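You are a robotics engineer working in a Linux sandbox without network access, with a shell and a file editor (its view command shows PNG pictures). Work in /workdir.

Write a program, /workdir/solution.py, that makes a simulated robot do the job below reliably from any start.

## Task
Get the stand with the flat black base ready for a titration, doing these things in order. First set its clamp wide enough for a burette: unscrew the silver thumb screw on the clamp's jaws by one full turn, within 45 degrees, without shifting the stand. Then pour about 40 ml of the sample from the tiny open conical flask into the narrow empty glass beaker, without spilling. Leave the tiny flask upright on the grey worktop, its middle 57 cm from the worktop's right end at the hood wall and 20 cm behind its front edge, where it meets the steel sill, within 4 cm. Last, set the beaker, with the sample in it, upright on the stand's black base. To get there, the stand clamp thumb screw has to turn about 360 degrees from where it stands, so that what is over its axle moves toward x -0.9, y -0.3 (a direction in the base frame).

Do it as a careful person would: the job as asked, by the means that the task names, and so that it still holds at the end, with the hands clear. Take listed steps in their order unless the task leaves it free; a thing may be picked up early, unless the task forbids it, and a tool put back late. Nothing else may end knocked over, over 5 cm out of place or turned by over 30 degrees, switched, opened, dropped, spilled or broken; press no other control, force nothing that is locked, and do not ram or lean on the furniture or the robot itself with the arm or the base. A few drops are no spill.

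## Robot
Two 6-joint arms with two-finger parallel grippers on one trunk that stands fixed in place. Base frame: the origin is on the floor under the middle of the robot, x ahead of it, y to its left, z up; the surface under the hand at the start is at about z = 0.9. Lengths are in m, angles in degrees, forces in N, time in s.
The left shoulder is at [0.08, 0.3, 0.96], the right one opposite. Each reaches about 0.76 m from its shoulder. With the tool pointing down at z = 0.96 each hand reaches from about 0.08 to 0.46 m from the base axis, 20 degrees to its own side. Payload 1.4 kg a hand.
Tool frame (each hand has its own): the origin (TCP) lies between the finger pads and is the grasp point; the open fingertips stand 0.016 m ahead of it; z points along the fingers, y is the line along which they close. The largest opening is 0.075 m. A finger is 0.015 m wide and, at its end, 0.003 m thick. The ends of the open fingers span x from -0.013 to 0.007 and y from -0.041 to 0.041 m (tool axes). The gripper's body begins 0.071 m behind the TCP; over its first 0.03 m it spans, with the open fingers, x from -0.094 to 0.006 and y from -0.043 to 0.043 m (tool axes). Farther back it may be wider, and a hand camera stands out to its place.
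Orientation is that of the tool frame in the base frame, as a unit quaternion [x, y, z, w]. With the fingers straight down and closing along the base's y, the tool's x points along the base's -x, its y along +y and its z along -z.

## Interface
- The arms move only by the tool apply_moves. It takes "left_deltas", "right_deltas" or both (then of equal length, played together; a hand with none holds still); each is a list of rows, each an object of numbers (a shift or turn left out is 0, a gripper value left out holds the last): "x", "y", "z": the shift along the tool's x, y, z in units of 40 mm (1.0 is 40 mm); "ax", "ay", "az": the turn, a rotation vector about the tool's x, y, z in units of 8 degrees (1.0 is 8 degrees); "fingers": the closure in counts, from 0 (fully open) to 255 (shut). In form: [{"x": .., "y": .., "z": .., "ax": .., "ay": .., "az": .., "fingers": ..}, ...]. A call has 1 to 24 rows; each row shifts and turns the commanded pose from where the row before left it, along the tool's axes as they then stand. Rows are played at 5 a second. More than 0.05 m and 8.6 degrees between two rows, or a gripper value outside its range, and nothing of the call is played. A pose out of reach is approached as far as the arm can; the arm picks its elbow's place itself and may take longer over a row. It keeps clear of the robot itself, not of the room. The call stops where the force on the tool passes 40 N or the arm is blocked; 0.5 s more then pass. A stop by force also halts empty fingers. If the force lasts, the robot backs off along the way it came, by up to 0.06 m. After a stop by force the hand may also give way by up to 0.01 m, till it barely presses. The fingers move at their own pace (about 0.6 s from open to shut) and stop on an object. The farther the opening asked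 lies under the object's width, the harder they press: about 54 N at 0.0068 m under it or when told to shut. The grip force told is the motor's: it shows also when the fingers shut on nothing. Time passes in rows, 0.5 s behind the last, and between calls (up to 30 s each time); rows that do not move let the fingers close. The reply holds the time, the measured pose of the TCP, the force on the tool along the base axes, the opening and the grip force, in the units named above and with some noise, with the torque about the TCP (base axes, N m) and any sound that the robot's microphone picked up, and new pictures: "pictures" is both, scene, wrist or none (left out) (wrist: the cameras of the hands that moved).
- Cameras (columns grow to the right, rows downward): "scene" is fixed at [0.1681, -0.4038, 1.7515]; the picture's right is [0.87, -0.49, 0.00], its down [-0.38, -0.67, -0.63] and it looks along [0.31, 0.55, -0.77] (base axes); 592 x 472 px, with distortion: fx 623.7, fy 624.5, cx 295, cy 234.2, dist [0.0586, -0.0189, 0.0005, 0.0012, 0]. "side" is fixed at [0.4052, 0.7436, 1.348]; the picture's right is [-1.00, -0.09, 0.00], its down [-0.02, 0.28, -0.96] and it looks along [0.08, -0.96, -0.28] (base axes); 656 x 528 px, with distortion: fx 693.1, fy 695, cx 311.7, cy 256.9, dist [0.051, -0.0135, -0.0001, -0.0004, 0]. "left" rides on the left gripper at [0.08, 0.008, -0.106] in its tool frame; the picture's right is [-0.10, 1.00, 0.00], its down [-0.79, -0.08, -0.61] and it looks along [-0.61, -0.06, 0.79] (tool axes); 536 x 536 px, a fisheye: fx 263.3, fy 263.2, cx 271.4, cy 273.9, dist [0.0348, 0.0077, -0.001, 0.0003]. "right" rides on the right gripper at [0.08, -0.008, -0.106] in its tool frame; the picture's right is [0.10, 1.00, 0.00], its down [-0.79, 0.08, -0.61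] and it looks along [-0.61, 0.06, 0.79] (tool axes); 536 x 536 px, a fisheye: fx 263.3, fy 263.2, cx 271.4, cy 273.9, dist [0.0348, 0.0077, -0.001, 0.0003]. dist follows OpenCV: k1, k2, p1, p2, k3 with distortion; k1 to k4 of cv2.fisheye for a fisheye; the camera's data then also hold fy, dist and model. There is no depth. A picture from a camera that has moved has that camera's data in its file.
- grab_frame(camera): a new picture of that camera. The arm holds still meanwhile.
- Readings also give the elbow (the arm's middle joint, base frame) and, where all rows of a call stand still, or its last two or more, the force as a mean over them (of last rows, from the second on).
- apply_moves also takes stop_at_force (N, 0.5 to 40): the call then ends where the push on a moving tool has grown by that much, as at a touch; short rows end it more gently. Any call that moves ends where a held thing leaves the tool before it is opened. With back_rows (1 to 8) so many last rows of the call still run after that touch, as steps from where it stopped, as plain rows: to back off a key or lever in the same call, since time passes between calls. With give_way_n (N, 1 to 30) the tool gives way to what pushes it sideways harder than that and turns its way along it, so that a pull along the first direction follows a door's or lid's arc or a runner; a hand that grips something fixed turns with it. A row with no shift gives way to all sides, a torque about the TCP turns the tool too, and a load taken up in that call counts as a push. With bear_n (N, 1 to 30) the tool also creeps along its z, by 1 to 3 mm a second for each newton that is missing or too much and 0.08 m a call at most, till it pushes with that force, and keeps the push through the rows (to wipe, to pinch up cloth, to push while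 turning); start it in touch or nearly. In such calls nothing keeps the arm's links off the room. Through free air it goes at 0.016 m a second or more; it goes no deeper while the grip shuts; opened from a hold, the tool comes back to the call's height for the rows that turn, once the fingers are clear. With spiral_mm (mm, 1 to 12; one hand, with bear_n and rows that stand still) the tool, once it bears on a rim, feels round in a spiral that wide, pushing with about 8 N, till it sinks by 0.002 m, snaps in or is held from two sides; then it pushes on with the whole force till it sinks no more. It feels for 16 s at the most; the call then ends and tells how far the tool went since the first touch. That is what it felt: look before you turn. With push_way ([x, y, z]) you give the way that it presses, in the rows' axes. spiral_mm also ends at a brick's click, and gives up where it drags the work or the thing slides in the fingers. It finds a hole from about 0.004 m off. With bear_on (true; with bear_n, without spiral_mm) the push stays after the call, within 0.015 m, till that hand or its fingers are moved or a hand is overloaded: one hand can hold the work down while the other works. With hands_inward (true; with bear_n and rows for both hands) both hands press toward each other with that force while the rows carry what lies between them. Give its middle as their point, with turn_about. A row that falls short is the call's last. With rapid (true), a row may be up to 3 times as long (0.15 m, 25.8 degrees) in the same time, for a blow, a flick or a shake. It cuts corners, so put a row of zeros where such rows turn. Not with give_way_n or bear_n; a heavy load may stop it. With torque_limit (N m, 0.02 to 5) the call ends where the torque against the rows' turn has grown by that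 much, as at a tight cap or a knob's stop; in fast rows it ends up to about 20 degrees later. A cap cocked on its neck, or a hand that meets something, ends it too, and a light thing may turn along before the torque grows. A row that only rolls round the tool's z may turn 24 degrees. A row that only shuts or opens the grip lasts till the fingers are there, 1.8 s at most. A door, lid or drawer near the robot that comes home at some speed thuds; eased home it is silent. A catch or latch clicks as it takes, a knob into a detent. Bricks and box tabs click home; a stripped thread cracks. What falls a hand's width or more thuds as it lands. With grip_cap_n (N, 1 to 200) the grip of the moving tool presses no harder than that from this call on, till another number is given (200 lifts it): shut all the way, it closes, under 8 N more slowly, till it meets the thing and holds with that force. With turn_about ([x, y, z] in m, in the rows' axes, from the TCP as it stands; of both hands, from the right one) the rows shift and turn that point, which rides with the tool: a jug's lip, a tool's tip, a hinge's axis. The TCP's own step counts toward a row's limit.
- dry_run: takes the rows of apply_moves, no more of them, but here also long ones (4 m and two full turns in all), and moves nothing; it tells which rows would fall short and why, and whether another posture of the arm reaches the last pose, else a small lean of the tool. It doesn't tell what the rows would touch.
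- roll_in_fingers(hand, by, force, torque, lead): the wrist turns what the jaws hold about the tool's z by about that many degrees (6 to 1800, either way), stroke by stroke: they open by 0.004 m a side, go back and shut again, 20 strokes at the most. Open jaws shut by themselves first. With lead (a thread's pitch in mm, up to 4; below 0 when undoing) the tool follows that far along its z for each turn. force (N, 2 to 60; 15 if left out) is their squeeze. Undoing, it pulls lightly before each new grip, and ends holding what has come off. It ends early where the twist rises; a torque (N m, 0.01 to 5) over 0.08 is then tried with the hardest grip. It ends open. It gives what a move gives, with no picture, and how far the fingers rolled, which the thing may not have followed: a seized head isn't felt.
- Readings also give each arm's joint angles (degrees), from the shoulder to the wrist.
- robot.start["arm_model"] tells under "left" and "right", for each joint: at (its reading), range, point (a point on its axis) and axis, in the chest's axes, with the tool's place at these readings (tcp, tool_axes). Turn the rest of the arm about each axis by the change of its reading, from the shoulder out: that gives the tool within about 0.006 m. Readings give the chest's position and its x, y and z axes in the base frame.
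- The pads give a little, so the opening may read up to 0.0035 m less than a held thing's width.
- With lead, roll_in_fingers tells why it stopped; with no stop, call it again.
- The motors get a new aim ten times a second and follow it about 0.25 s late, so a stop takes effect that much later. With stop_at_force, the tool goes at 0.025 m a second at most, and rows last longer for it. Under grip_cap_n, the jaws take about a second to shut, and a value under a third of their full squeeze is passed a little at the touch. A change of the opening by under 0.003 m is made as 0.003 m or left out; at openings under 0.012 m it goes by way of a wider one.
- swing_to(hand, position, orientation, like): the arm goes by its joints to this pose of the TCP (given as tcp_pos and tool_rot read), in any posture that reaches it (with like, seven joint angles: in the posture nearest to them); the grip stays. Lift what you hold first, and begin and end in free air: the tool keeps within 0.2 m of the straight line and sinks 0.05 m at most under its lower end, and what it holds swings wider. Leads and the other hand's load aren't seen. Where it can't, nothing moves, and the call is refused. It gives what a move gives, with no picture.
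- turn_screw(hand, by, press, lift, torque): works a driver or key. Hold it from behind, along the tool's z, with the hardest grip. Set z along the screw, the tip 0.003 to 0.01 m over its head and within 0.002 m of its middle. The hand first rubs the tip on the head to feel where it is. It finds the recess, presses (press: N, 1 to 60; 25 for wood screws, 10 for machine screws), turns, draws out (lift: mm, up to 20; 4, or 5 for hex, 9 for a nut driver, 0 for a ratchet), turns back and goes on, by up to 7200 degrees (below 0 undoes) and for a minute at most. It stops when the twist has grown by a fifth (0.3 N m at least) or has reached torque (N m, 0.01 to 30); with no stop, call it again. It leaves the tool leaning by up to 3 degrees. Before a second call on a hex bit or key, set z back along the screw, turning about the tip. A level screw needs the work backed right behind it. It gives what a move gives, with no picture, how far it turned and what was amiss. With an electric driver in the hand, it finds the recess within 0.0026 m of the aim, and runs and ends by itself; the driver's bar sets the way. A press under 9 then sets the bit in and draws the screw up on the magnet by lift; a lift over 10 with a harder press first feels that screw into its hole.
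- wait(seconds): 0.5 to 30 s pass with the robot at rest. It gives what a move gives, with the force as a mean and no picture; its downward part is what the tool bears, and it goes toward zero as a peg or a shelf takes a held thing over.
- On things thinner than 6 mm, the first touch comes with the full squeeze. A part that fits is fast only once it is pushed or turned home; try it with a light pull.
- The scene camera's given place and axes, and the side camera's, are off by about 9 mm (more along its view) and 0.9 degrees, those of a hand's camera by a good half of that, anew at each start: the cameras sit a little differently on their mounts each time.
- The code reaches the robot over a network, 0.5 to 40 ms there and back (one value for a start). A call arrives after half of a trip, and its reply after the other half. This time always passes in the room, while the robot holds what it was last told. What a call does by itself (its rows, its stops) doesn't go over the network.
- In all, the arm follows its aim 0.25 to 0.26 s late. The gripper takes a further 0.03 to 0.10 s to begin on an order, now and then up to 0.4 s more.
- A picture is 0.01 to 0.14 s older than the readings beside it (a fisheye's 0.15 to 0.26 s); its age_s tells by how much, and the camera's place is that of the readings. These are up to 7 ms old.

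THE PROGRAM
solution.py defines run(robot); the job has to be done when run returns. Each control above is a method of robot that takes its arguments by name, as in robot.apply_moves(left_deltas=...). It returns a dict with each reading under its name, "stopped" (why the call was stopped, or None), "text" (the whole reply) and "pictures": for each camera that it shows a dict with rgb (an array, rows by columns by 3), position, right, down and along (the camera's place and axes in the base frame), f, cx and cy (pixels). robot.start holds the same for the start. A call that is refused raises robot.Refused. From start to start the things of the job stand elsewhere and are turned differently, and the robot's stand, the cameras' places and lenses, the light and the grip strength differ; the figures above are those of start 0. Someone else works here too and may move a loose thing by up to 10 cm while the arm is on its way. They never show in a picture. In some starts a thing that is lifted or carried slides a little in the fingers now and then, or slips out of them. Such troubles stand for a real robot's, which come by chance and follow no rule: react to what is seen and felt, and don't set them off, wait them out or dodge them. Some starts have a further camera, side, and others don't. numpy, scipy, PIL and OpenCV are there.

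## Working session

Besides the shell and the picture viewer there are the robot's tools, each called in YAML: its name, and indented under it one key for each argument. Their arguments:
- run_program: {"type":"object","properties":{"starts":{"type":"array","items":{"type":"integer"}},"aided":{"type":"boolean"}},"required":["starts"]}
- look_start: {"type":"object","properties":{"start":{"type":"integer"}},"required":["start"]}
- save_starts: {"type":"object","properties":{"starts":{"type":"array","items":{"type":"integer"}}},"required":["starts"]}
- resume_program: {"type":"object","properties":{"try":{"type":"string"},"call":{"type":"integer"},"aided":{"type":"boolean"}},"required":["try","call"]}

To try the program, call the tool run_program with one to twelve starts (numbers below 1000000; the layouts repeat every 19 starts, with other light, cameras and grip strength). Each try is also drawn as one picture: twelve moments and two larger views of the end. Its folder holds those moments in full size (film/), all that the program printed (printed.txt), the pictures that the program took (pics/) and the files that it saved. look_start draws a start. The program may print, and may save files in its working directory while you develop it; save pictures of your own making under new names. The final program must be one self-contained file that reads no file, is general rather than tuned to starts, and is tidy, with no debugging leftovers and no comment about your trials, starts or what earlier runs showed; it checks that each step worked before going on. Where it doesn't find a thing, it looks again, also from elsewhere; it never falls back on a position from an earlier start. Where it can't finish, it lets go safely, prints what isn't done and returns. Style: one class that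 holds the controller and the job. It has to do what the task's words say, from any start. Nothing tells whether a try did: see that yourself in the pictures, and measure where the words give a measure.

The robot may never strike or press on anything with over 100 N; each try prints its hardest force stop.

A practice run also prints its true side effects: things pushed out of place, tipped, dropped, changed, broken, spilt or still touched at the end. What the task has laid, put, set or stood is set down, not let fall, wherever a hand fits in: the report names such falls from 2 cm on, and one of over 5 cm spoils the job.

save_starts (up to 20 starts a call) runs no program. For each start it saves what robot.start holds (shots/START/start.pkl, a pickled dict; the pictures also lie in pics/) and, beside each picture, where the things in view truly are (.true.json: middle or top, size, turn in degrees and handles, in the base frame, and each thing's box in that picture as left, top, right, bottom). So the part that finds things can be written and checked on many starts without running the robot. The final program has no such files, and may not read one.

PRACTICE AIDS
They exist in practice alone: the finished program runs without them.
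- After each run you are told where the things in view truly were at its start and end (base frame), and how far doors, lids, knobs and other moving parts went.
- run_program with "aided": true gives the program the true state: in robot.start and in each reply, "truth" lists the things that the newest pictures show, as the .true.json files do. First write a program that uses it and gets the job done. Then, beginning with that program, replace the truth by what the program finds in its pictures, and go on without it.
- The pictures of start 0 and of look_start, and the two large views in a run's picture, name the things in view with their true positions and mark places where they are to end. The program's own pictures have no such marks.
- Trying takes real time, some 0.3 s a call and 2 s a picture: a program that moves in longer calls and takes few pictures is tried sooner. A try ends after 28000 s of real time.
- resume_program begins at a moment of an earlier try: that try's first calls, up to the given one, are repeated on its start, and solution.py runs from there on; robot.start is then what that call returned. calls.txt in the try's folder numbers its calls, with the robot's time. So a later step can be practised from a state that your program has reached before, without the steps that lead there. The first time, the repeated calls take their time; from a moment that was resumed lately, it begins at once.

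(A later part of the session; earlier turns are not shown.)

run_program:
  starts: [217,218,219,220,221,222,223,224,225,226,227,228]

```text
start 217: the program ran to its end; ended at 540 s after 353 calls; force stops 0; side effects: none; picture: runs/027_start217/film.png
truly, at the start (base frame, m): stand clamp thumb screw middle [0.557, -0.192, 1.11], turned to 0.0 degrees (shut 0.0, open 720.0); tiny conical flask middle [0.516, 0.061, 0.953], turned -80.0 degrees; narrow beaker middle [0.447, -0.043, 0.941], turned -61.0 degrees; hood worktop middle [0.725, 0.805, 0.885], turned -90.0 degrees; retort stand base top [0.517, -0.187, 0.919], turned -90.0 degrees; heat knob middle [0.429, 0.235, 0.966], turned to 0.0 degrees (shut 0.0, open 270.0); pump plug middle [0.291, -0.605, 0.985], turned -117.0 degrees; cold water valve middle [0.28, -0.601, 1.135], turned to 180.0 degrees (shut 0.0, open 180.0); stir knob middle [0.429, 0.14, 0.966], turned to 90.0 degrees (shut 0.0, open 270.0); air valve middle [0.28, -0.601, 1.209], turned to -0.0 degrees (shut 0.0, open 180.0); pliers handle middle [0.457, -0.468, 0.907], turned to -0.0 degrees (shut 0.0, open 24.0); hotplate stirrer middle [0.513, 0.188, 1.15], turned -90.0 degrees; spare hose middle [0.427, -0.36, 0.892]; pliers middle [0.471, -0.441, 0.907], turned 173.0 degrees; large flask middle [0.548, 0.19, 1.101], turned -104.0 degrees; nitrogen valve middle [0.28, -0.601, 1.279], turned to -0.0 degrees (shut 0.0, open 180.0)
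truly, at the end (base frame, m): stand clamp thumb screw middle [0.557, -0.192, 1.11], turned to 367.0 degrees (shut 0.0, open 720.0); tiny conical flask middle [0.614, 0.008, 0.953], turned -103.0 degrees; narrow beaker middle [0.504, -0.178, 0.961], turned -61.0 degrees; hood worktop middle [0.725, 0.805, 0.885], turned -90.0 degrees; retort stand base top [0.517, -0.187, 0.919], turned -90.0 degrees; heat knob middle [0.429, 0.235, 0.966], turned to 0.0 degrees (shut 0.0, open 270.0); stir knob middle [0.429, 0.14, 0.966], turned to 90.0 degrees (shut 0.0, open 270.0); cold water valve middle [0.28, -0.601, 1.135], turned to 180.0 degrees (shut 0.0, open 180.0); spare hose middle [0.427, -0.36, 0.892]; air valve middle [0.28, -0.601, 1.209], turned to -0.0 degrees (shut 0.0, open 180.0); stand clamp jaw middle [0.527, -0.175, 1.109], turned to 0.1 degrees (shut 0.0, open 55.0); large flask middle [0.548, 0.19, 1.101], turned -104.0 degrees; thermometer middle [0.548, 0.186, 1.166], turned -135.0 degrees; nitrogen valve middle [0.28, -0.601, 1.279], turned to -0.0 degrees (shut 0.0, open 180.0); pump plug middle [0.291, -0.605, 0.985], turned -117.0 degrees; hotplate stirrer middle [0.513, 0.188, 1.15], turned -90.0 degrees
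truly, parts that move: stand clamp thumb screw turns from 0 (shut) to 720 (open) degrees: 0 at the start, 0 to 367 on the way, 367 at the end; heat knob turns from 0 (shut) to 270 (open) degrees: 0 at the start, 0 to 0 on the way, 0 at the end; cold water valve turns from 0 (shut) to 180 (open) degrees: 180 at the start, 180 to 180 on the way, 180 at the end; stir knob turns from 0 (shut) to 270 (open) degrees: 90 at the start, 90 to 90 on the way, 90 at the end; air valve turns from 0 (shut) to 180 (open) degrees: -0 at the start, -0 to -0 on the way, -0 at the end; pliers handle turns from 0 (shut) to 24 (open) degrees: -0 at the start, -0 to -0 on the way, -0 at the end; nitrogen valve turns from 0 (shut) to 180 (open) degrees: -0 at the start, -0 to -0 on the way, -0 at the end; hotplate power switch turns from -11 (shut) to 11 (open) degrees: 11 at the start, 11 to 11 on the way, 11 at the end
Done; the beaker shows about 36 ml.

start 218: the program ran to its end; ended at 497 s after 325 calls; force stops 0; side effects: none; picture: runs/027_start218/film.png
truly, at the start (base frame, m): stand clamp thumb screw middle [0.607, -0.042, 1.11], turned to 0.0 degrees (shut 0.0, open 720.0); tiny conical flask middle [0.502, 0.201, 0.953], turned -175.0 degrees; narrow beaker middle [0.482, 0.107, 0.941], turned -28.0 degrees; hood worktop middle [0.775, 0.955, 0.885], turned -90.0 degrees; retort stand base top [0.567, -0.037, 0.919], turned -90.0 degrees; pump plug middle [0.341, -0.455, 0.985], turned -117.0 degrees; stir knob middle [0.479, 0.29, 0.966], turned to 90.0 degrees (shut 0.0, open 270.0); spare hose middle [0.477, -0.21, 0.892]; pliers handle middle [0.507, -0.318, 0.907], turned to -0.0 degrees (shut 0.0, open 24.0); heat knob middle [0.479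, 0.385, 0.966], turned to 0.0 degrees (shut 0.0, open 270.0); pliers middle [0.521, -0.291, 0.907], turned 173.0 degrees; white wipe middle [0.542, -0.386, 0.901], its own corners [[0.486, -0.359, 0.901], [0.489, -0.359, 0.902], [0.598, -0.362, 0.902], [0.595, -0.362, 0.901]], 55% lying open; hotplate stirrer middle [0.563, 0.338, 1.15], turned -90.0 degrees; cold water valve middle [0.33, -0.451, 1.135], turned to 180.0 degrees (shut 0.0, open 180.0); vacuum hose middle [0.366, -0.531, 0.706]; filter flask middle [0.63, -0.271, 0.975], turned -90.0 degrees
truly, at the end (base frame, m): stand clamp thumb screw middle [0.607, -0.042, 1.11], turned to 362.3 degrees (shut 0.0, open 720.0); tiny conical flask middle [0.664, 0.152, 0.953], turned -175.0 degrees; narrow beaker middle [0.556, -0.034, 0.961], turned -29.0 degrees; hood worktop middle [0.775, 0.955, 0.885], turned -90.0 degrees; retort stand base top [0.567, -0.037, 0.919], turned -90.0 degrees; cold water valve middle [0.33, -0.451, 1.135], turned to 180.0 degrees (shut 0.0, open 180.0); air valve middle [0.33, -0.451, 1.209], turned to -0.0 degrees (shut 0.0, open 180.0); pump plug middle [0.341, -0.455, 0.985], turned -117.0 degrees; nitrogen valve middle [0.33, -0.451, 1.279], turned to -0.0 degrees (shut 0.0, open 180.0); stir knob middle [0.479, 0.29, 0.966], turned to 90.0 degrees (shut 0.0, open 270.0); heat knob middle [0.479, 0.385, 0.966], turned to 0.0 degrees (shut 0.0, open 270.0); spare hose middle [0.477, -0.21, 0.892]; pliers handle middle [0.507, -0.318, 0.907], turned to -0.0 degrees (shut 0.0, open 24.0); pliers middle [0.521, -0.291, 0.907], turned 173.0 degrees; second hood grey valve middle [0.346, -0.635, 1.108], turned to 0.0 degrees (shut 0.0, open 180.0); second hood black valve middle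 [0.346, -0.635, 1.186], turned to 0.0 degrees (shut 0.0, open 180.0)
truly, parts that move: stand clamp thumb screw turns from 0 (shut) to 720 (open) degrees: 0 at the start, 0 to 362.3 on the way, 362.3 at the end; stir knob turns from 0 (shut) to 270 (open) degrees: 90 at the start, 90 to 90 on the way, 90 at the end; pliers handle turns from 0 (shut) to 24 (open) degrees: -0 at the start, -0 to -0 on the way, -0 at the end; heat knob turns from 0 (shut) to 270 (open) degrees: 0 at the start, 0 to 0 on the way, 0 at the end; cold water valve turns from 0 (shut) to 180 (open) degrees: 180 at the start, 180 to 180 on the way, 180 at the end; air valve turns from 0 (shut) to 180 (open) degrees: -0 at the start, -0 to -0 on the way, -0 at the end; nitrogen valve turns from 0 (shut) to 180 (open) degrees: -0 at the start, -0 to -0 on the way, -0 at the end; stand clamp jaw turns from 0 (shut) to 55 (open) degrees: 0.1 at the start, 0.1 to 0.1 on the way, 0.1 at the end
Done; the beaker shows about 35 ml.

start 219: the program ran to its end; ended at 545 s after 355 calls; force stops 0; side effects: none; picture: runs/027_start219/film.png
truly, at the start (base frame, m): stand clamp thumb screw middle [0.607, -0.142, 1.11], turned to 0.0 degrees (shut 0.0, open 720.0); tiny conical flask middle [0.542, 0.096, 0.953], turned 89.0 degrees; narrow beaker middle [0.48, 0.0, 0.941], turned -90.0 degrees; hood worktop middle [0.775, 0.855, 0.885], turned -90.0 degrees; retort stand base top [0.567, -0.137, 0.919], turned -90.0 degrees; spare hose middle [0.477, -0.31, 0.892]; heat knob middle [0.479, 0.285, 0.966], turned to 0.0 degrees (shut 0.0, open 270.0); stir knob middle [0.479, 0.19, 0.966], turned to 90.0 degrees (shut 0.0, open 270.0); pliers middle [0.521, -0.391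, 0.907], turned 173.0 degrees; pliers handle middle [0.507, -0.418, 0.907], turned to -0.0 degrees (shut 0.0, open 24.0); pump plug middle [0.341, -0.555, 0.985], turned -117.0 degrees; hotplate stirrer middle [0.563, 0.238, 1.15], turned -90.0 degrees; hotplate power switch middle [0.549, 0.158, 0.929], turned to 11.0 degrees (shut -11.0, open 11.0); white wipe middle [0.542, -0.486, 0.901], its own corners [[0.486, -0.459, 0.901], [0.489, -0.459, 0.902], [0.598, -0.462, 0.902], [0.595, -0.462, 0.901]], 55% lying open; filter flask middle [0.63, -0.371, 0.975], turned -90.0 degrees; retort stand middle [0.579, -0.115, 1.21], turned -90.0 degrees
truly, at the end (base frame, m): stand clamp thumb screw middle [0.607, -0.142, 1.11], turned to 368.0 degrees (shut 0.0, open 720.0); tiny conical flask middle [0.657, 0.049, 0.953], turned 84.0 degrees; narrow beaker middle [0.553, -0.131, 0.961], turned -89.0 degrees; hood worktop middle [0.775, 0.855, 0.885], turned -90.0 degrees; retort stand base top [0.567, -0.137, 0.919], turned -90.0 degrees; cold water valve middle [0.33, -0.551, 1.135], turned to 180.0 degrees (shut 0.0, open 180.0); air valve middle [0.33, -0.551, 1.209], turned to -0.0 degrees (shut 0.0, open 180.0); heat knob middle [0.479, 0.285, 0.966], turned to 0.0 degrees (shut 0.0, open 270.0); stir knob middle [0.479, 0.19, 0.966], turned to 90.0 degrees (shut 0.0, open 270.0); pump plug middle [0.341, -0.555, 0.985], turned -117.0 degrees; nitrogen valve middle [0.33, -0.551, 1.279], turned to -0.0 degrees (shut 0.0, open 180.0); spare hose middle [0.477, -0.31, 0.892]; pliers middle [0.521, -0.391, 0.907], turned 173.0 degrees; pliers handle middle [0.507, -0.418, 0.907], turned to -0.0 degrees (shut 0.0, open 24.0); large flask middle [0.598, 0.24, 1.101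], turned -104.0 degrees; thermometer middle [0.598, 0.236, 1.166], turned -135.0 degrees
truly, parts that move: stand clamp thumb screw turns from 0 (shut) to 720 (open) degrees: 0 at the start, 0 to 368 on the way, 368 at the end; heat knob turns from 0 (shut) to 270 (open) degrees: 0 at the start, 0 to 0 on the way, 0 at the end; stir knob turns from 0 (shut) to 270 (open) degrees: 90 at the start, 90 to 90 on the way, 90 at the end; pliers handle turns from 0 (shut) to 24 (open) degrees: -0 at the start, -0 to -0 on the way, -0 at the end; hotplate power switch turns from -11 (shut) to 11 (open) degrees: 11 at the start, 11 to 11 on the way, 11 at the end; cold water valve turns from 0 (shut) to 180 (open) degrees: 180 at the start, 180 to 180 on the way, 180 at the end; air valve turns from 0 (shut) to 180 (open) degrees: -0 at the start, -0 to -0 on the way, -0 at the end; nitrogen valve turns from 0 (shut) to 180 (open) degrees: -0 at the start, -0 to -0 on the way, -0 at the end
Done; the beaker shows about 45 ml.

start 220: the program ran to its end; ended at 526 s after 343 calls; force stops 0; side effects: none; picture: runs/027_start220/film.png
truly, at the start (base frame, m): stand clamp thumb screw middle [0.607, -0.092, 1.11], turned to 0.0 degrees (shut 0.0, open 720.0); tiny conical flask middle [0.534, 0.147, 0.953], turned 148.0 degrees; narrow beaker middle [0.48, 0.05, 0.941], turned -90.0 degrees; hood worktop middle [0.775, 0.905, 0.885], turned -90.0 degrees; retort stand base top [0.567, -0.087, 0.919], turned -90.0 degrees; spare hose middle [0.477, -0.26, 0.892]; heat knob middle [0.479, 0.335, 0.966], turned to 0.0 degrees (shut 0.0, open 270.0); stir knob middle [0.479, 0.24, 0.966], turned to 90.0 degrees (shut 0.0, open 270.0); pliers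 middle [0.521, -0.341, 0.907], turned 173.0 degrees; pliers handle middle [0.507, -0.368, 0.907], turned to -0.0 degrees (shut 0.0, open 24.0); pump plug middle [0.341, -0.505, 0.985], turned -117.0 degrees; hotplate power switch middle [0.549, 0.208, 0.929], turned to 11.0 degrees (shut -11.0, open 11.0); white wipe middle [0.542, -0.436, 0.901], its own corners [[0.486, -0.409, 0.901], [0.489, -0.409, 0.902], [0.598, -0.412, 0.902], [0.595, -0.412, 0.901]], 55% lying open; hotplate stirrer middle [0.563, 0.288, 1.15], turned -90.0 degrees; cold water valve middle [0.33, -0.501, 1.135], turned to 180.0 degrees (shut 0.0, open 180.0); filter flask middle [0.63, -0.321, 0.975], turned -90.0 degrees
truly, at the end (base frame, m): stand clamp thumb screw middle [0.606, -0.092, 1.11], turned to 360.0 degrees (shut 0.0, open 720.0); tiny conical flask middle [0.65, 0.105, 0.953], turned 138.0 degrees; narrow beaker middle [0.555, -0.081, 0.961], turned -104.0 degrees; hood worktop middle [0.775, 0.905, 0.885], turned -90.0 degrees; retort stand base top [0.567, -0.087, 0.919], turned -90.0 degrees; cold water valve middle [0.33, -0.501, 1.135], turned to 180.0 degrees (shut 0.0, open 180.0); air valve middle [0.33, -0.501, 1.209], turned to -0.0 degrees (shut 0.0, open 180.0); pump plug middle [0.341, -0.505, 0.985], turned -117.0 degrees; nitrogen valve middle [0.33, -0.501, 1.279], turned to -0.0 degrees (shut 0.0, open 180.0); heat knob middle [0.479, 0.335, 0.966], turned to 0.0 degrees (shut 0.0, open 270.0); stir knob middle [0.479, 0.24, 0.966], turned to 90.0 degrees (shut 0.0, open 270.0); spare hose middle [0.477, -0.26, 0.892]; pliers middle [0.521, -0.341, 0.907], turned 173.0 degrees; pliers handle middle [0.507, -0.368, 0.907], turned to -0.0 degrees (shut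 0.0, open 24.0); large flask middle [0.598, 0.29, 1.101], turned -104.0 degrees; thermometer middle [0.598, 0.286, 1.166], turned -135.0 degrees
truly, parts that move: stand clamp thumb screw turns from 0 (shut) to 720 (open) degrees: 0 at the start, 0 to 360 on the way, 360 at the end; heat knob turns from 0 (shut) to 270 (open) degrees: 0 at the start, 0 to 0 on the way, 0 at the end; stir knob turns from 0 (shut) to 270 (open) degrees: 90 at the start, 90 to 90 on the way, 90 at the end; pliers handle turns from 0 (shut) to 24 (open) degrees: -0 at the start, -0 to -0 on the way, -0 at the end; hotplate power switch turns from -11 (shut) to 11 (open) degrees: 11 at the start, 11 to 11 on the way, 11 at the end; cold water valve turns from 0 (shut) to 180 (open) degrees: 180 at the start, 180 to 180 on the way, 180 at the end; air valve turns from 0 (shut) to 180 (open) degrees: -0 at the start, -0 to -0 on the way, -0 at the end; nitrogen valve turns from 0 (shut) to 180 (open) degrees: -0 at the start, -0 to -0 on the way, -0 at the end
Done; the beaker shows about 43 ml.

start 221: the program ran to its end; ended at 572 s after 368 calls; force stops 0; side effects: none; picture: runs/027_start221/film.png
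truly, at the start (base frame, m): stand clamp thumb screw middle [0.557, -0.192, 1.11], turned to 0.0 degrees (shut 0.0, open 720.0); tiny conical flask middle [0.481, 0.047, 0.953], turned -179.0 degrees; narrow beaker middle [0.462, -0.045, 0.941], turned 104.0 degrees; hood worktop middle [0.725, 0.805, 0.885], turned -90.0 degrees; retort stand base top [0.517, -0.187, 0.919], turned -90.0 degrees; heat knob middle [0.429, 0.235, 0.966], turned to 0.0 degrees (shut 0.0, open 270.0); pump plug middle [0.291, -0.605, 0.985], turned -117.0 degrees; cold water valve middle [0.28, -0.601, 1.135], turned to 180.0 degrees (shut 0.0, open 180.0); stir knob middle [0.429, 0.14, 0.966], turned to 90.0 degrees (shut 0.0, open 270.0); air valve middle [0.28, -0.601, 1.209], turned to -0.0 degrees (shut 0.0, open 180.0); pliers handle middle [0.457, -0.468, 0.907], turned to -0.0 degrees (shut 0.0, open 24.0); hotplate stirrer middle [0.513, 0.188, 1.15], turned -90.0 degrees; spare hose middle [0.427, -0.36, 0.892]; pliers middle [0.471, -0.441, 0.907], turned 173.0 degrees; large flask middle [0.548, 0.19, 1.101], turned -104.0 degrees; nitrogen valve middle [0.28, -0.601, 1.279], turned to -0.0 degrees (shut 0.0, open 180.0)
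truly, at the end (base frame, m): stand clamp thumb screw middle [0.556, -0.193, 1.11], turned to 381.4 degrees (shut 0.0, open 720.0); tiny conical flask middle [0.617, -0.001, 0.953], turned -167.0 degrees; narrow beaker middle [0.506, -0.184, 0.961], turned 107.0 degrees; hood worktop middle [0.725, 0.805, 0.885], turned -90.0 degrees; retort stand base top [0.517, -0.188, 0.919], turned -90.0 degrees; heat knob middle [0.429, 0.235, 0.966], turned to 0.0 degrees (shut 0.0, open 270.0); stir knob middle [0.429, 0.14, 0.966], turned to 90.0 degrees (shut 0.0, open 270.0); cold water valve middle [0.28, -0.601, 1.135], turned to 180.0 degrees (shut 0.0, open 180.0); spare hose middle [0.427, -0.36, 0.892]; air valve middle [0.28, -0.601, 1.209], turned to -0.0 degrees (shut 0.0, open 180.0); stand clamp jaw middle [0.527, -0.175, 1.109], turned to 0.1 degrees (shut 0.0, open 55.0); large flask middle [0.548, 0.19, 1.101], turned -104.0 degrees; thermometer middle [0.548, 0.186, 1.166], turned -135.0 degrees; nitrogen valve middle [0.28, -0.601, 1.279], turned to -0.0 degrees (shut 0.0, open 180.0); hotplate stirrer middle [0.513, 0.188, 1.15], turned -90.0 degrees; pump plug middle [0.291, -0.605, 0.985], turned -117.0 degrees
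truly, parts that move: stand clamp thumb screw turns from 0 (shut) to 720 (open) degrees: 0 at the start, 0 to 381.4 on the way, 381.4 at the end; heat knob turns from 0 (shut) to 270 (open) degrees: 0 at the start, 0 to 0 on the way, 0 at the end; cold water valve turns from 0 (shut) to 180 (open) degrees: 180 at the start, 180 to 180 on the way, 180 at the end; stir knob turns from 0 (shut) to 270 (open) degrees: 90 at the start, 90 to 90 on the way, 90 at the end; air valve turns from 0 (shut) to 180 (open) degrees: -0 at the start, -0 to -0 on the way, -0 at the end; pliers handle turns from 0 (shut) to 24 (open) degrees: -0 at the start, -0 to -0 on the way, -0 at the end; nitrogen valve turns from 0 (shut) to 180 (open) degrees: -0 at the start, -0 to -0 on the way, -0 at the end; hotplate power switch turns from -11 (shut) to 11 (open) degrees: 11 at the start, 11 to 11 on the way, 11 at the end
Done; the beaker shows about 45 ml.

start 222: the program ran to its end; ended at 500 s after 332 calls; force stops 0; side effects: none; picture: runs/027_start222/film.png
truly, at the start (base frame, m): stand clamp thumb screw middle [0.557, -0.142, 1.11], turned to 0.0 degrees (shut 0.0, open 720.0); tiny conical flask middle [0.448, 0.108, 0.953], turned 98.0 degrees; narrow beaker middle [0.482, 0.012, 0.941], turned -170.0 degrees; hood worktop middle [0.725, 0.855, 0.885], turned -90.0 degrees; retort stand base top [0.517, -0.137, 0.919], turned -90.0 degrees; funnel adaptor middle [0.58, -0.379, 1.059], turned -90.0 degrees; filter flask middle [0.58, -0.371, 0.975], turned -90.0 degrees; heat knob middle [0.429, 0.285, 0.966], turned to 0.0 degrees (shut 0.0, open 270.0); spare hose middle [0.427, -0.31, 0.892]; pliers middle [0.471, -0.391, 0.907], turned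 173.0 degrees; funnel clamp middle [0.58, -0.416, 1.09], turned -90.0 degrees; filter funnel middle [0.58, -0.372, 1.167], turned -62.0 degrees; stir knob middle [0.429, 0.19, 0.966], turned to 90.0 degrees (shut 0.0, open 270.0); pliers handle middle [0.457, -0.418, 0.907], turned to -0.0 degrees (shut 0.0, open 24.0); stand clamp jaw middle [0.527, -0.124, 1.109], turned to 0.2 degrees (shut 0.0, open 55.0); spout cap middle [0.615, -0.464, 1.032], turned -172.0 degrees
truly, at the end (base frame, m): stand clamp thumb screw middle [0.557, -0.142, 1.11], turned to 370.0 degrees (shut 0.0, open 720.0); tiny conical flask middle [0.613, 0.057, 0.953], turned 88.0 degrees; narrow beaker middle [0.508, -0.132, 0.961], turned -170.0 degrees; hood worktop middle [0.725, 0.855, 0.885], turned -90.0 degrees; retort stand base top [0.517, -0.137, 0.919], turned -90.0 degrees; heat knob middle [0.429, 0.285, 0.966], turned to 0.0 degrees (shut 0.0, open 270.0); cold water valve middle [0.28, -0.551, 1.135], turned to 180.0 degrees (shut 0.0, open 180.0); stir knob middle [0.429, 0.19, 0.966], turned to 90.0 degrees (shut 0.0, open 270.0); air valve middle [0.28, -0.551, 1.209], turned to -0.0 degrees (shut 0.0, open 180.0); spare hose middle [0.427, -0.31, 0.892]; nitrogen valve middle [0.28, -0.551, 1.279], turned to -0.0 degrees (shut 0.0, open 180.0); pump plug middle [0.291, -0.555, 0.985], turned -117.0 degrees; large flask middle [0.548, 0.24, 1.101], turned -104.0 degrees; thermometer middle [0.548, 0.236, 1.166], turned -135.0 degrees; pliers middle [0.471, -0.391, 0.907], turned 173.0 degrees; hotplate stirrer middle [0.513, 0.238, 1.15], turned -90.0 degrees
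truly, parts that move: stand clamp thumb screw turns from 0 (shut) to 720 (open) degrees: 0 at the start, 0 to 370 on the way, 370 at the end; heat knob turns from 0 (shut) to 270 (open) degrees: 0 at the start, 0 to 0 on the way, 0 at the end; stir knob turns from 0 (shut) to 270 (open) degrees: 90 at the start, 90 to 90 on the way, 90 at the end; pliers handle turns from 0 (shut) to 24 (open) degrees: -0 at the start, -0 to -0 on the way, -0 at the end; stand clamp jaw turns from 0 (shut) to 55 (open) degrees: 0.2 at the start, 0.1 to 0.2 on the way, 0.1 at the end; cold water valve turns from 0 (shut) to 180 (open) degrees: 180 at the start, 180 to 180 on the way, 180 at the end; hotplate power switch turns from -11 (shut) to 11 (open) degrees: 11 at the start, 11 to 11 on the way, 11 at the end; air valve turns from 0 (shut) to 180 (open) degrees: -0 at the start, -0 to -0 on the way, -0 at the end
Done; the beaker shows about 42 ml.

start 223: the program ran to its end; ended at 600 s after 388 calls; force stops 0; side effects: none; picture: runs/027_start223/film.png
truly, at the start (base frame, m): stand clamp thumb screw middle [0.557, -0.192, 1.11], turned to 0.0 degrees (shut 0.0, open 720.0); tiny conical flask middle [0.48, 0.057, 0.953], turned 92.0 degrees; narrow beaker middle [0.507, -0.033, 0.941], turned -87.0 degrees; hood worktop middle [0.725, 0.805, 0.885], turned -90.0 degrees; retort stand base top [0.517, -0.187, 0.919], turned -90.0 degrees; heat knob middle [0.429, 0.235, 0.966], turned to 0.0 degrees (shut 0.0, open 270.0); pump plug middle [0.291, -0.605, 0.985], turned -117.0 degrees; cold water valve middle [0.28, -0.601, 1.135], turned to 180.0 degrees (shut 0.0, open 180.0); stir knob middle [0.429, 0.14, 0.966], turned to 90.0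 degrees (shut 0.0, open 270.0); air valve middle [0.28, -0.601, 1.209], turned to -0.0 degrees (shut 0.0, open 180.0); pliers handle middle [0.457, -0.468, 0.907], turned to -0.0 degrees (shut 0.0, open 24.0); spare hose middle [0.427, -0.36, 0.892]; pliers middle [0.471, -0.441, 0.907], turned 173.0 degrees; hotplate stirrer middle [0.513, 0.188, 1.15], turned -90.0 degrees; large flask middle [0.548, 0.19, 1.101], turned -104.0 degrees; nitrogen valve middle [0.28, -0.601, 1.279], turned to -0.0 degrees (shut 0.0, open 180.0)
truly, at the end (base frame, m): stand clamp thumb screw middle [0.557, -0.192, 1.11], turned to 542.5 degrees (shut 0.0, open 720.0); tiny conical flask middle [0.601, -0.001, 0.953], turned 62.0 degrees; narrow beaker middle [0.5, -0.181, 0.961], turned -132.0 degrees; hood worktop middle [0.725, 0.805, 0.885], turned -90.0 degrees; retort stand base top [0.517, -0.188, 0.919], turned -90.0 degrees; heat knob middle [0.429, 0.235, 0.966], turned to 0.0 degrees (shut 0.0, open 270.0); stand clamp jaw middle [0.527, -0.175, 1.109], turned to 0.1 degrees (shut 0.0, open 55.0); spare hose middle [0.427, -0.36, 0.892]; stir knob middle [0.429, 0.14, 0.966], turned to 90.0 degrees (shut 0.0, open 270.0); cold water valve middle [0.28, -0.601, 1.135], turned to 180.0 degrees (shut 0.0, open 180.0); air valve middle [0.28, -0.601, 1.209], turned to -0.0 degrees (shut 0.0, open 180.0); pliers middle [0.471, -0.441, 0.907], turned 173.0 degrees; large flask middle [0.548, 0.19, 1.101], turned -104.0 degrees; thermometer middle [0.548, 0.186, 1.166], turned -135.0 degrees; nitrogen valve middle [0.28, -0.601, 1.279], turned to -0.0 degrees (shut 0.0, open 180.0); pliers handle middle [0.457, -0.468, 0.907], turned to -0.0 degrees (shut 0.0, open 24.0)
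truly, parts that move: stand clamp thumb screw turns from 0 (shut) to 720 (open) degrees: 0 at the start, 0 to 542.5 on the way, 542.5 at the end; heat knob turns from 0 (shut) to 270 (open) degrees: 0 at the start, 0 to 0 on the way, 0 at the end; cold water valve turns from 0 (shut) to 180 (open) degrees: 180 at the start, 180 to 180 on the way, 180 at the end; stir knob turns from 0 (shut) to 270 (open) degrees: 90 at the start, 90 to 90 on the way, 90 at the end; air valve turns from 0 (shut) to 180 (open) degrees: -0 at the start, -0 to -0 on the way, -0 at the end; pliers handle turns from 0 (shut) to 24 (open) degrees: -0 at the start, -0 to -0 on the way, -0 at the end; nitrogen valve turns from 0 (shut) to 180 (open) degrees: -0 at the start, -0 to -0 on the way, -0 at the end; hotplate power switch turns from -11 (shut) to 11 (open) degrees: 11 at the start, 11 to 11 on the way, 11 at the end
Done; the beaker shows about 39 ml.

start 224: the program ran to its end; ended at 551 s after 366 calls; force stops 0; side effects: none; picture: runs/027_start224/film.png
truly, at the start (base frame, m): stand clamp thumb screw middle [0.557, -0.092, 1.11], turned to 0.0 degrees (shut 0.0, open 720.0); tiny conical flask middle [0.531, 0.153, 0.953], turned 106.0 degrees; narrow beaker middle [0.433, 0.092, 0.941], turned 78.0 degrees; hood worktop middle [0.725, 0.905, 0.885], turned -90.0 degrees; retort stand base top [0.517, -0.087, 0.919], turned -90.0 degrees; heat knob middle [0.429, 0.335, 0.966], turned to 0.0 degrees (shut 0.0, open 270.0); pliers middle [0.471, -0.341, 0.907], turned 173.0 degrees; spare hose middle [0.427, -0.26, 0.892]; stir knob middle [0.429, 0.24, 0.966], turned to 90.0 degrees (shut 0.0, open 270.0); pliers handle middle [0.457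, -0.368, 0.907], turned to -0.0 degrees (shut 0.0, open 24.0); funnel adaptor middle [0.58, -0.329, 1.059], turned -90.0 degrees; filter flask middle [0.58, -0.321, 0.975], turned -90.0 degrees; funnel clamp middle [0.58, -0.366, 1.09], turned -90.0 degrees; white wipe middle [0.492, -0.436, 0.901], its own corners [[0.436, -0.409, 0.901], [0.439, -0.409, 0.902], [0.548, -0.412, 0.902], [0.545, -0.412, 0.901]], 55% lying open; filter funnel middle [0.58, -0.322, 1.167], turned -62.0 degrees; hotplate stirrer middle [0.513, 0.288, 1.15], turned -90.0 degrees
truly, at the end (base frame, m): stand clamp thumb screw middle [0.556, -0.093, 1.11], turned to 379.7 degrees (shut 0.0, open 720.0); tiny conical flask middle [0.595, 0.112, 0.953], turned 100.0 degrees; narrow beaker middle [0.508, -0.08, 0.961], turned 62.0 degrees; hood worktop middle [0.725, 0.905, 0.885], turned -90.0 degrees; retort stand base top [0.517, -0.088, 0.919], turned -90.0 degrees; cold water valve middle [0.28, -0.501, 1.135], turned to 180.0 degrees (shut 0.0, open 180.0); air valve middle [0.28, -0.501, 1.209], turned to -0.0 degrees (shut 0.0, open 180.0); heat knob middle [0.429, 0.336, 0.966], turned to 0.0 degrees (shut 0.0, open 270.0); pump plug middle [0.291, -0.505, 0.985], turned -117.0 degrees; stir knob middle [0.429, 0.241, 0.966], turned to 90.0 degrees (shut 0.0, open 270.0); nitrogen valve middle [0.28, -0.501, 1.279], turned to -0.0 degrees (shut 0.0, open 180.0); spare hose middle [0.427, -0.26, 0.892]; pliers middle [0.471, -0.341, 0.907], turned 173.0 degrees; pliers handle middle [0.457, -0.368, 0.907], turned to -0.0 degrees (shut 0.0, open 24.0); large flask middle [0.548, 0.29, 1.101], turned -104.0 degrees; thermometer middle [0.548, 0.286, 1.166], turned -135.0 degrees
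truly, parts that move: stand clamp thumb screw turns from 0 (shut) to 720 (open) degrees: 0 at the start, 0 to 379.7 on the way, 379.7 at the end; heat knob turns from 0 (shut) to 270 (open) degrees: 0 at the start, 0 to 0 on the way, 0 at the end; stir knob turns from 0 (shut) to 270 (open) degrees: 90 at the start, 90 to 90 on the way, 90 at the end; pliers handle turns from 0 (shut) to 24 (open) degrees: -0 at the start, -0 to -0 on the way, -0 at the end; cold water valve turns from 0 (shut) to 180 (open) degrees: 180 at the start, 180 to 180 on the way, 180 at the end; air valve turns from 0 (shut) to 180 (open) degrees: -0 at the start, -0 to -0 on the way, -0 at the end; stand clamp jaw turns from 0 (shut) to 55 (open) degrees: 0.1 at the start, 0.1 to 0.1 on the way, 0.1 at the end; nitrogen valve turns from 0 (shut) to 180 (open) degrees: -0 at the start, -0 to -0 on the way, -0 at the end
Done; the beaker shows about 36 ml.

start 225: the program ran to its end; ended at 286 s after 177 calls; force stops 0; side effects: none; picture: runs/027_start225/film.png
truly, at the start (base frame, m): stand clamp thumb screw middle [0.607, -0.092, 1.11], turned to 0.0 degrees (shut 0.0, open 720.0); tiny conical flask middle [0.55, 0.151, 0.953], turned 49.0 degrees; narrow beaker middle [0.545, 0.05, 0.941], turned -84.0 degrees; hood worktop middle [0.775, 0.905, 0.885], turned -90.0 degrees; retort stand base top [0.567, -0.087, 0.919], turned -90.0 degrees; spare hose middle [0.477, -0.26, 0.892]; heat knob middle [0.479, 0.335, 0.966], turned to 0.0 degrees (shut 0.0, open 270.0); stir knob middle [0.479, 0.24, 0.966], turned to 90.0 degrees (shut 0.0, open 270.0); pliers middle [0.521, -0.341, 0.907], turned 173.0 degrees; pliers handle middle [0.507, -0.368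, 0.907], turned to -0.0 degrees (shut 0.0, open 24.0); hotplate power switch middle [0.549, 0.208, 0.929], turned to 11.0 degrees (shut -11.0, open 11.0); hotplate stirrer middle [0.563, 0.288, 1.15], turned -90.0 degrees; white wipe middle [0.542, -0.436, 0.901], its own corners [[0.486, -0.409, 0.901], [0.489, -0.409, 0.902], [0.598, -0.412, 0.902], [0.595, -0.412, 0.901]], 55% lying open; cold water valve middle [0.33, -0.501, 1.135], turned to 180.0 degrees (shut 0.0, open 180.0); filter flask middle [0.63, -0.321, 0.975], turned -90.0 degrees; vacuum hose middle [0.366, -0.581, 0.706]
truly, at the end (base frame, m): stand clamp thumb screw middle [0.606, -0.093, 1.11], turned to 327.0 degrees (shut 0.0, open 720.0); tiny conical flask middle [0.55, 0.151, 0.953], turned 49.0 degrees; narrow beaker middle [0.545, 0.05, 0.941], turned -84.0 degrees; hood worktop middle [0.775, 0.905, 0.885], turned -90.0 degrees; retort stand base top [0.567, -0.088, 0.919], turned -90.0 degrees; cold water valve middle [0.33, -0.501, 1.135], turned to 180.0 degrees (shut 0.0, open 180.0); air valve middle [0.33, -0.501, 1.209], turned to -0.0 degrees (shut 0.0, open 180.0); pump plug middle [0.341, -0.505, 0.985], turned -117.0 degrees; nitrogen valve middle [0.33, -0.501, 1.279], turned to -0.0 degrees (shut 0.0, open 180.0); heat knob middle [0.479, 0.335, 0.966], turned to 0.0 degrees (shut 0.0, open 270.0); stir knob middle [0.479, 0.24, 0.966], turned to 90.0 degrees (shut 0.0, open 270.0); spare hose middle [0.477, -0.26, 0.892]; pliers handle middle [0.507, -0.368, 0.907], turned to -0.0 degrees (shut 0.0, open 24.0); pliers middle [0.521, -0.341, 0.907], turned 173.0 degrees; large flask middle [0.598, 0.29, 1.101], turned -104.0 degrees; thermometer middle [0.598, 0.286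, 1.166], turned -135.0 degrees
truly, parts that move: stand clamp thumb screw turns from 0 (shut) to 720 (open) degrees: 0 at the start, 0 to 327 on the way, 327 at the end; heat knob turns from 0 (shut) to 270 (open) degrees: 0 at the start, 0 to 0 on the way, 0 at the end; stir knob turns from 0 (shut) to 270 (open) degrees: 90 at the start, 90 to 90 on the way, 90 at the end; pliers handle turns from 0 (shut) to 24 (open) degrees: -0 at the start, -0 to -0 on the way, -0 at the end; hotplate power switch turns from -11 (shut) to 11 (open) degrees: 11 at the start, 11 to 11 on the way, 11 at the end; cold water valve turns from 0 (shut) to 180 (open) degrees: 180 at the start, 180 to 180 on the way, 180 at the end; air valve turns from 0 (shut) to 180 (open) degrees: -0 at the start, -0 to -0 on the way, -0 at the end; nitrogen valve turns from 0 (shut) to 180 (open) degrees: -0 at the start, -0 to -0 on the way, -0 at the end
Stopping, since the right hand does not reach [ 0.625 -0.104  1.114].
Not done: unscrewing the clamp, pouring the sample, placing the flask, placing the beaker.

start 226: the program ran to its end; ended at 533 s after 349 calls; force stops 0; side effects: none; picture: runs/027_start226/film.png
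truly, at the start (base frame, m): stand clamp thumb screw middle [0.557, -0.092, 1.11], turned to 0.0 degrees (shut 0.0, open 720.0); tiny conical flask middle [0.5, 0.162, 0.953], turned 173.0 degrees; narrow beaker middle [0.442, 0.062, 0.941], turned -109.0 degrees; hood worktop middle [0.725, 0.905, 0.885], turned -90.0 degrees; retort stand base top [0.517, -0.087, 0.919], turned -90.0 degrees; pliers middle [0.471, -0.341, 0.907], turned 173.0 degrees; spare hose middle [0.427, -0.26, 0.892]; pliers handle middle [0.457, -0.368, 0.907], turned to -0.0 degrees (shut 0.0, open 24.0); funnel adaptor middle [0.58, -0.329, 1.059], turned -90.0 degrees; filter flask middle [0.58, -0.321, 0.975], turned -90.0 degrees; funnel clamp middle [0.58, -0.366, 1.09], turned -90.0 degrees; white wipe middle [0.492, -0.436, 0.901], its own corners [[0.436, -0.409, 0.901], [0.439, -0.409, 0.902], [0.548, -0.412, 0.902], [0.545, -0.412, 0.901]], 55% lying open; filter funnel middle [0.58, -0.322, 1.167], turned -62.0 degrees; pump plug middle [0.291, -0.505, 0.985], turned -117.0 degrees; spout cap middle [0.615, -0.414, 1.032], turned -172.0 degrees; cold water valve middle [0.28, -0.501, 1.135], turned to 180.0 degrees (shut 0.0, open 180.0)
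truly, at the end (base frame, m): stand clamp thumb screw middle [0.557, -0.092, 1.11], turned to 360.5 degrees (shut 0.0, open 720.0); tiny conical flask middle [0.607, 0.104, 0.953], turned 163.0 degrees; narrow beaker middle [0.502, -0.083, 0.961], turned -138.0 degrees; hood worktop middle [0.725, 0.905, 0.885], turned -90.0 degrees; retort stand base top [0.517, -0.087, 0.919], turned -90.0 degrees; cold water valve middle [0.28, -0.501, 1.135], turned to 180.0 degrees (shut 0.0, open 180.0); air valve middle [0.28, -0.501, 1.209], turned to -0.0 degrees (shut 0.0, open 180.0); heat knob middle [0.429, 0.335, 0.966], turned to 0.0 degrees (shut 0.0, open 270.0); nitrogen valve middle [0.28, -0.501, 1.279], turned to -0.0 degrees (shut 0.0, open 180.0); stir knob middle [0.429, 0.24, 0.966], turned to 90.0 degrees (shut 0.0, open 270.0); pump plug middle [0.291, -0.505, 0.985], turned -117.0 degrees; spare hose middle [0.427, -0.26, 0.892]; pliers middle [0.471, -0.341, 0.907], turned 173.0 degrees; pliers handle middle [0.457, -0.368, 0.907], turned to -0.0 degrees (shut 0.0, open 24.0); large flask middle [0.548, 0.29, 1.101], turned -104.0 degrees; thermometer middle [0.548, 0.286, 1.166], turned -135.0 degrees
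truly, parts that move: stand clamp thumb screw turns from 0 (shut) to 720 (open) degrees: 0 at the start, 0 to 360.5 on the way, 360.5 at the end; pliers handle turns from 0 (shut) to 24 (open) degrees: -0 at the start, -0 to -0 on the way, -0 at the end; cold water valve turns from 0 (shut) to 180 (open) degrees: 180 at the start, 180 to 180 on the way, 180 at the end; air valve turns from 0 (shut) to 180 (open) degrees: -0 at the start, -0 to -0 on the way, -0 at the end; nitrogen valve turns from 0 (shut) to 180 (open) degrees: -0 at the start, -0 to -0 on the way, -0 at the end; stir knob turns from 0 (shut) to 270 (open) degrees: 90 at the start, 90 to 90 on the way, 90 at the end; heat knob turns from 0 (shut) to 270 (open) degrees: 0 at the start, 0 to 0 on the way, 0 at the end; stand clamp jaw turns from 0 (shut) to 55 (open) degrees: 0.1 at the start, 0.1 to 0.1 on the way, 0.1 at the end
Done; the beaker shows about 43 ml.

start 227: the program ran to its end; ended at 544 s after 355 calls; force stops 0; side effects: none; picture: runs/027_start227/film.png
truly, at the start (base frame, m): stand clamp thumb screw middle [0.557, -0.092, 1.11], turned to 0.0 degrees (shut 0.0, open 720.0); tiny conical flask middle [0.478, 0.146, 0.953], turned -14.0 degrees; narrow beaker middle [0.469, 0.056, 0.941], turned -99.0 degrees; hood worktop middle [0.725, 0.905, 0.885], turned -90.0 degrees; retort stand base top [0.517, -0.087, 0.919], turned -90.0 degrees; pliers middle [0.471, -0.341, 0.907], turned 173.0 degrees; spare hose middle [0.427, -0.26, 0.892]; pliers handle middle [0.457, -0.368, 0.907], turned to -0.0 degrees (shut 0.0, open 24.0); funnel adaptor middle [0.58, -0.329, 1.059], turned -90.0 degrees; filter flask middle [0.58, -0.321, 0.975],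 turned -90.0 degrees; funnel clamp middle [0.58, -0.366, 1.09], turned -90.0 degrees; white wipe middle [0.492, -0.436, 0.901], its own corners [[0.436, -0.409, 0.901], [0.439, -0.409, 0.902], [0.548, -0.412, 0.902], [0.545, -0.412, 0.901]], 55% lying open; filter cake middle [0.58, -0.322, 1.146], turned -47.0 degrees; filter funnel middle [0.58, -0.322, 1.167], turned -62.0 degrees; heat knob middle [0.429, 0.335, 0.966], turned to 0.0 degrees (shut 0.0, open 270.0); spout cap middle [0.615, -0.414, 1.032], turned -172.0 degrees
truly, at the end (base frame, m): stand clamp thumb screw middle [0.557, -0.092, 1.11], turned to 368.3 degrees (shut 0.0, open 720.0); tiny conical flask middle [0.605, 0.106, 0.953], turned -18.0 degrees; narrow beaker middle [0.503, -0.08, 0.961], turned -108.0 degrees; hood worktop middle [0.725, 0.905, 0.885], turned -90.0 degrees; retort stand base top [0.517, -0.088, 0.919], turned -90.0 degrees; cold water valve middle [0.28, -0.501, 1.135], turned to 180.0 degrees (shut 0.0, open 180.0); air valve middle [0.28, -0.501, 1.209], turned to -0.0 degrees (shut 0.0, open 180.0); heat knob middle [0.429, 0.335, 0.966], turned to 0.0 degrees (shut 0.0, open 270.0); pump plug middle [0.291, -0.505, 0.985], turned -117.0 degrees; nitrogen valve middle [0.28, -0.501, 1.279], turned to -0.0 degrees (shut 0.0, open 180.0); stir knob middle [0.429, 0.24, 0.966], turned to 90.0 degrees (shut 0.0, open 270.0); spare hose middle [0.427, -0.26, 0.892]; pliers middle [0.471, -0.341, 0.907], turned 173.0 degrees; pliers handle middle [0.457, -0.368, 0.907], turned to -0.0 degrees (shut 0.0, open 24.0); large flask middle [0.548, 0.29, 1.101], turned -104.0 degrees; thermometer middle [0.548, 0.286, 1.166], turned -135.0 degrees
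truly, parts that move: stand clamp thumb screw turns from 0 (shut) to 720 (open) degrees: 0 at the start, 0 to 368.3 on the way, 368.3 at the end; pliers handle turns from 0 (shut) to 24 (open) degrees: -0 at the start, -0 to -0 on the way, -0 at the end; heat knob turns from 0 (shut) to 270 (open) degrees: 0 at the start, 0 to 0 on the way, 0 at the end; nitrogen valve turns from 0 (shut) to 180 (open) degrees: -0 at the start, -0 to -0 on the way, -0 at the end; stir knob turns from 0 (shut) to 270 (open) degrees: 90 at the start, 90 to 90 on the way, 90 at the end; cold water valve turns from 0 (shut) to 180 (open) degrees: 180 at the start, 180 to 180 on the way, 180 at the end; air valve turns from 0 (shut) to 180 (open) degrees: -0 at the start, -0 to -0 on the way, -0 at the end; stand clamp jaw turns from 0 (shut) to 55 (open) degrees: 0.1 at the start, 0.1 to 0.1 on the way, 0.1 at the end
Done; the beaker shows about 39 ml.

start 228: the program ran to its end; ended at 519 s after 339 calls; force stops 0; side effects: none; picture: runs/027_start228/film.png
truly, at the start (base frame, m): stand clamp thumb screw middle [0.557, -0.092, 1.11], turned to 0.0 degrees (shut 0.0, open 720.0); tiny conical flask middle [0.46, 0.15, 0.953], turned -90.0 degrees; narrow beaker middle [0.447, 0.059, 0.941], turned -32.0 degrees; hood worktop middle [0.725, 0.905, 0.885], turned -90.0 degrees; retort stand base top [0.517, -0.087, 0.919], turned -90.0 degrees; heat knob middle [0.429, 0.335, 0.966], turned to 0.0 degrees (shut 0.0, open 270.0); pliers middle [0.471, -0.341, 0.907], turned 173.0 degrees; spare hose middle [0.427, -0.26, 0.892]; stir knob middle [0.429, 0.24, 0.966], turned to 90.0 degrees (shut 0.0, open 270.0); pliers handle middle [0.457, -0.368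, 0.907], turned to -0.0 degrees (shut 0.0, open 24.0); funnel adaptor middle [0.58, -0.329, 1.059], turned -90.0 degrees; filter flask middle [0.58, -0.321, 0.975], turned -90.0 degrees; funnel clamp middle [0.58, -0.366, 1.09], turned -90.0 degrees; white wipe middle [0.492, -0.436, 0.901], its own corners [[0.436, -0.409, 0.901], [0.439, -0.409, 0.902], [0.548, -0.412, 0.902], [0.545, -0.412, 0.901]], 55% lying open; filter cake middle [0.58, -0.322, 1.146], turned -47.0 degrees; filter funnel middle [0.58, -0.322, 1.167], turned -62.0 degrees
truly, at the end (base frame, m): stand clamp thumb screw middle [0.557, -0.092, 1.11], turned to 361.3 degrees (shut 0.0, open 720.0); tiny conical flask middle [0.61, 0.106, 0.953], turned -95.0 degrees; narrow beaker middle [0.503, -0.08, 0.961], turned -32.0 degrees; hood worktop middle [0.725, 0.905, 0.885], turned -90.0 degrees; retort stand base top [0.517, -0.087, 0.919], turned -90.0 degrees; cold water valve middle [0.28, -0.501, 1.135], turned to 180.0 degrees (shut 0.0, open 180.0); air valve middle [0.28, -0.501, 1.209], turned to -0.0 degrees (shut 0.0, open 180.0); heat knob middle [0.429, 0.335, 0.966], turned to 0.0 degrees (shut 0.0, open 270.0); stir knob middle [0.429, 0.24, 0.966], turned to 90.0 degrees (shut 0.0, open 270.0); nitrogen valve middle [0.28, -0.501, 1.279], turned to -0.0 degrees (shut 0.0, open 180.0); pump plug middle [0.291, -0.505, 0.985], turned -117.0 degrees; spare hose middle [0.427, -0.26, 0.892]; large flask middle [0.548, 0.29, 1.101], turned -104.0 degrees; thermometer middle [0.548, 0.286, 1.166], turned -135.0 degrees; pliers handle middle [0.457, -0.368, 0.907], turned to -0.0 degrees (shut 0.0, open 24.0); pliers middle [0.471, -0.341, 0.907], turned 173.0 degrees
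truly, parts that move: stand clamp thumb screw turns from 0 (shut) to 720 (open) degrees: 0 at the start, 0 to 361.3 on the way, 361.3 at the end; heat knob turns from 0 (shut) to 270 (open) degrees: 0 at the start, 0 to 0 on the way, 0 at the end; stir knob turns from 0 (shut) to 270 (open) degrees: 90 at the start, 90 to 90 on the way, 90 at the end; pliers handle turns from 0 (shut) to 24 (open) degrees: -0 at the start, -0 to -0 on the way, -0 at the end; hotplate power switch turns from -11 (shut) to 11 (open) degrees: 11 at the start, 11 to 11 on the way, 11 at the end; cold water valve turns from 0 (shut) to 180 (open) degrees: 180 at the start, 180 to 180 on the way, 180 at the end; air valve turns from 0 (shut) to 180 (open) degrees: -0 at the start, -0 to -0 on the way, -0 at the end; stand clamp jaw turns from 0 (shut) to 55 (open) degrees: 0.1 at the start, 0.1 to 0.1 on the way, 0.1 at the end
Done; the beaker shows about 39 ml.
```

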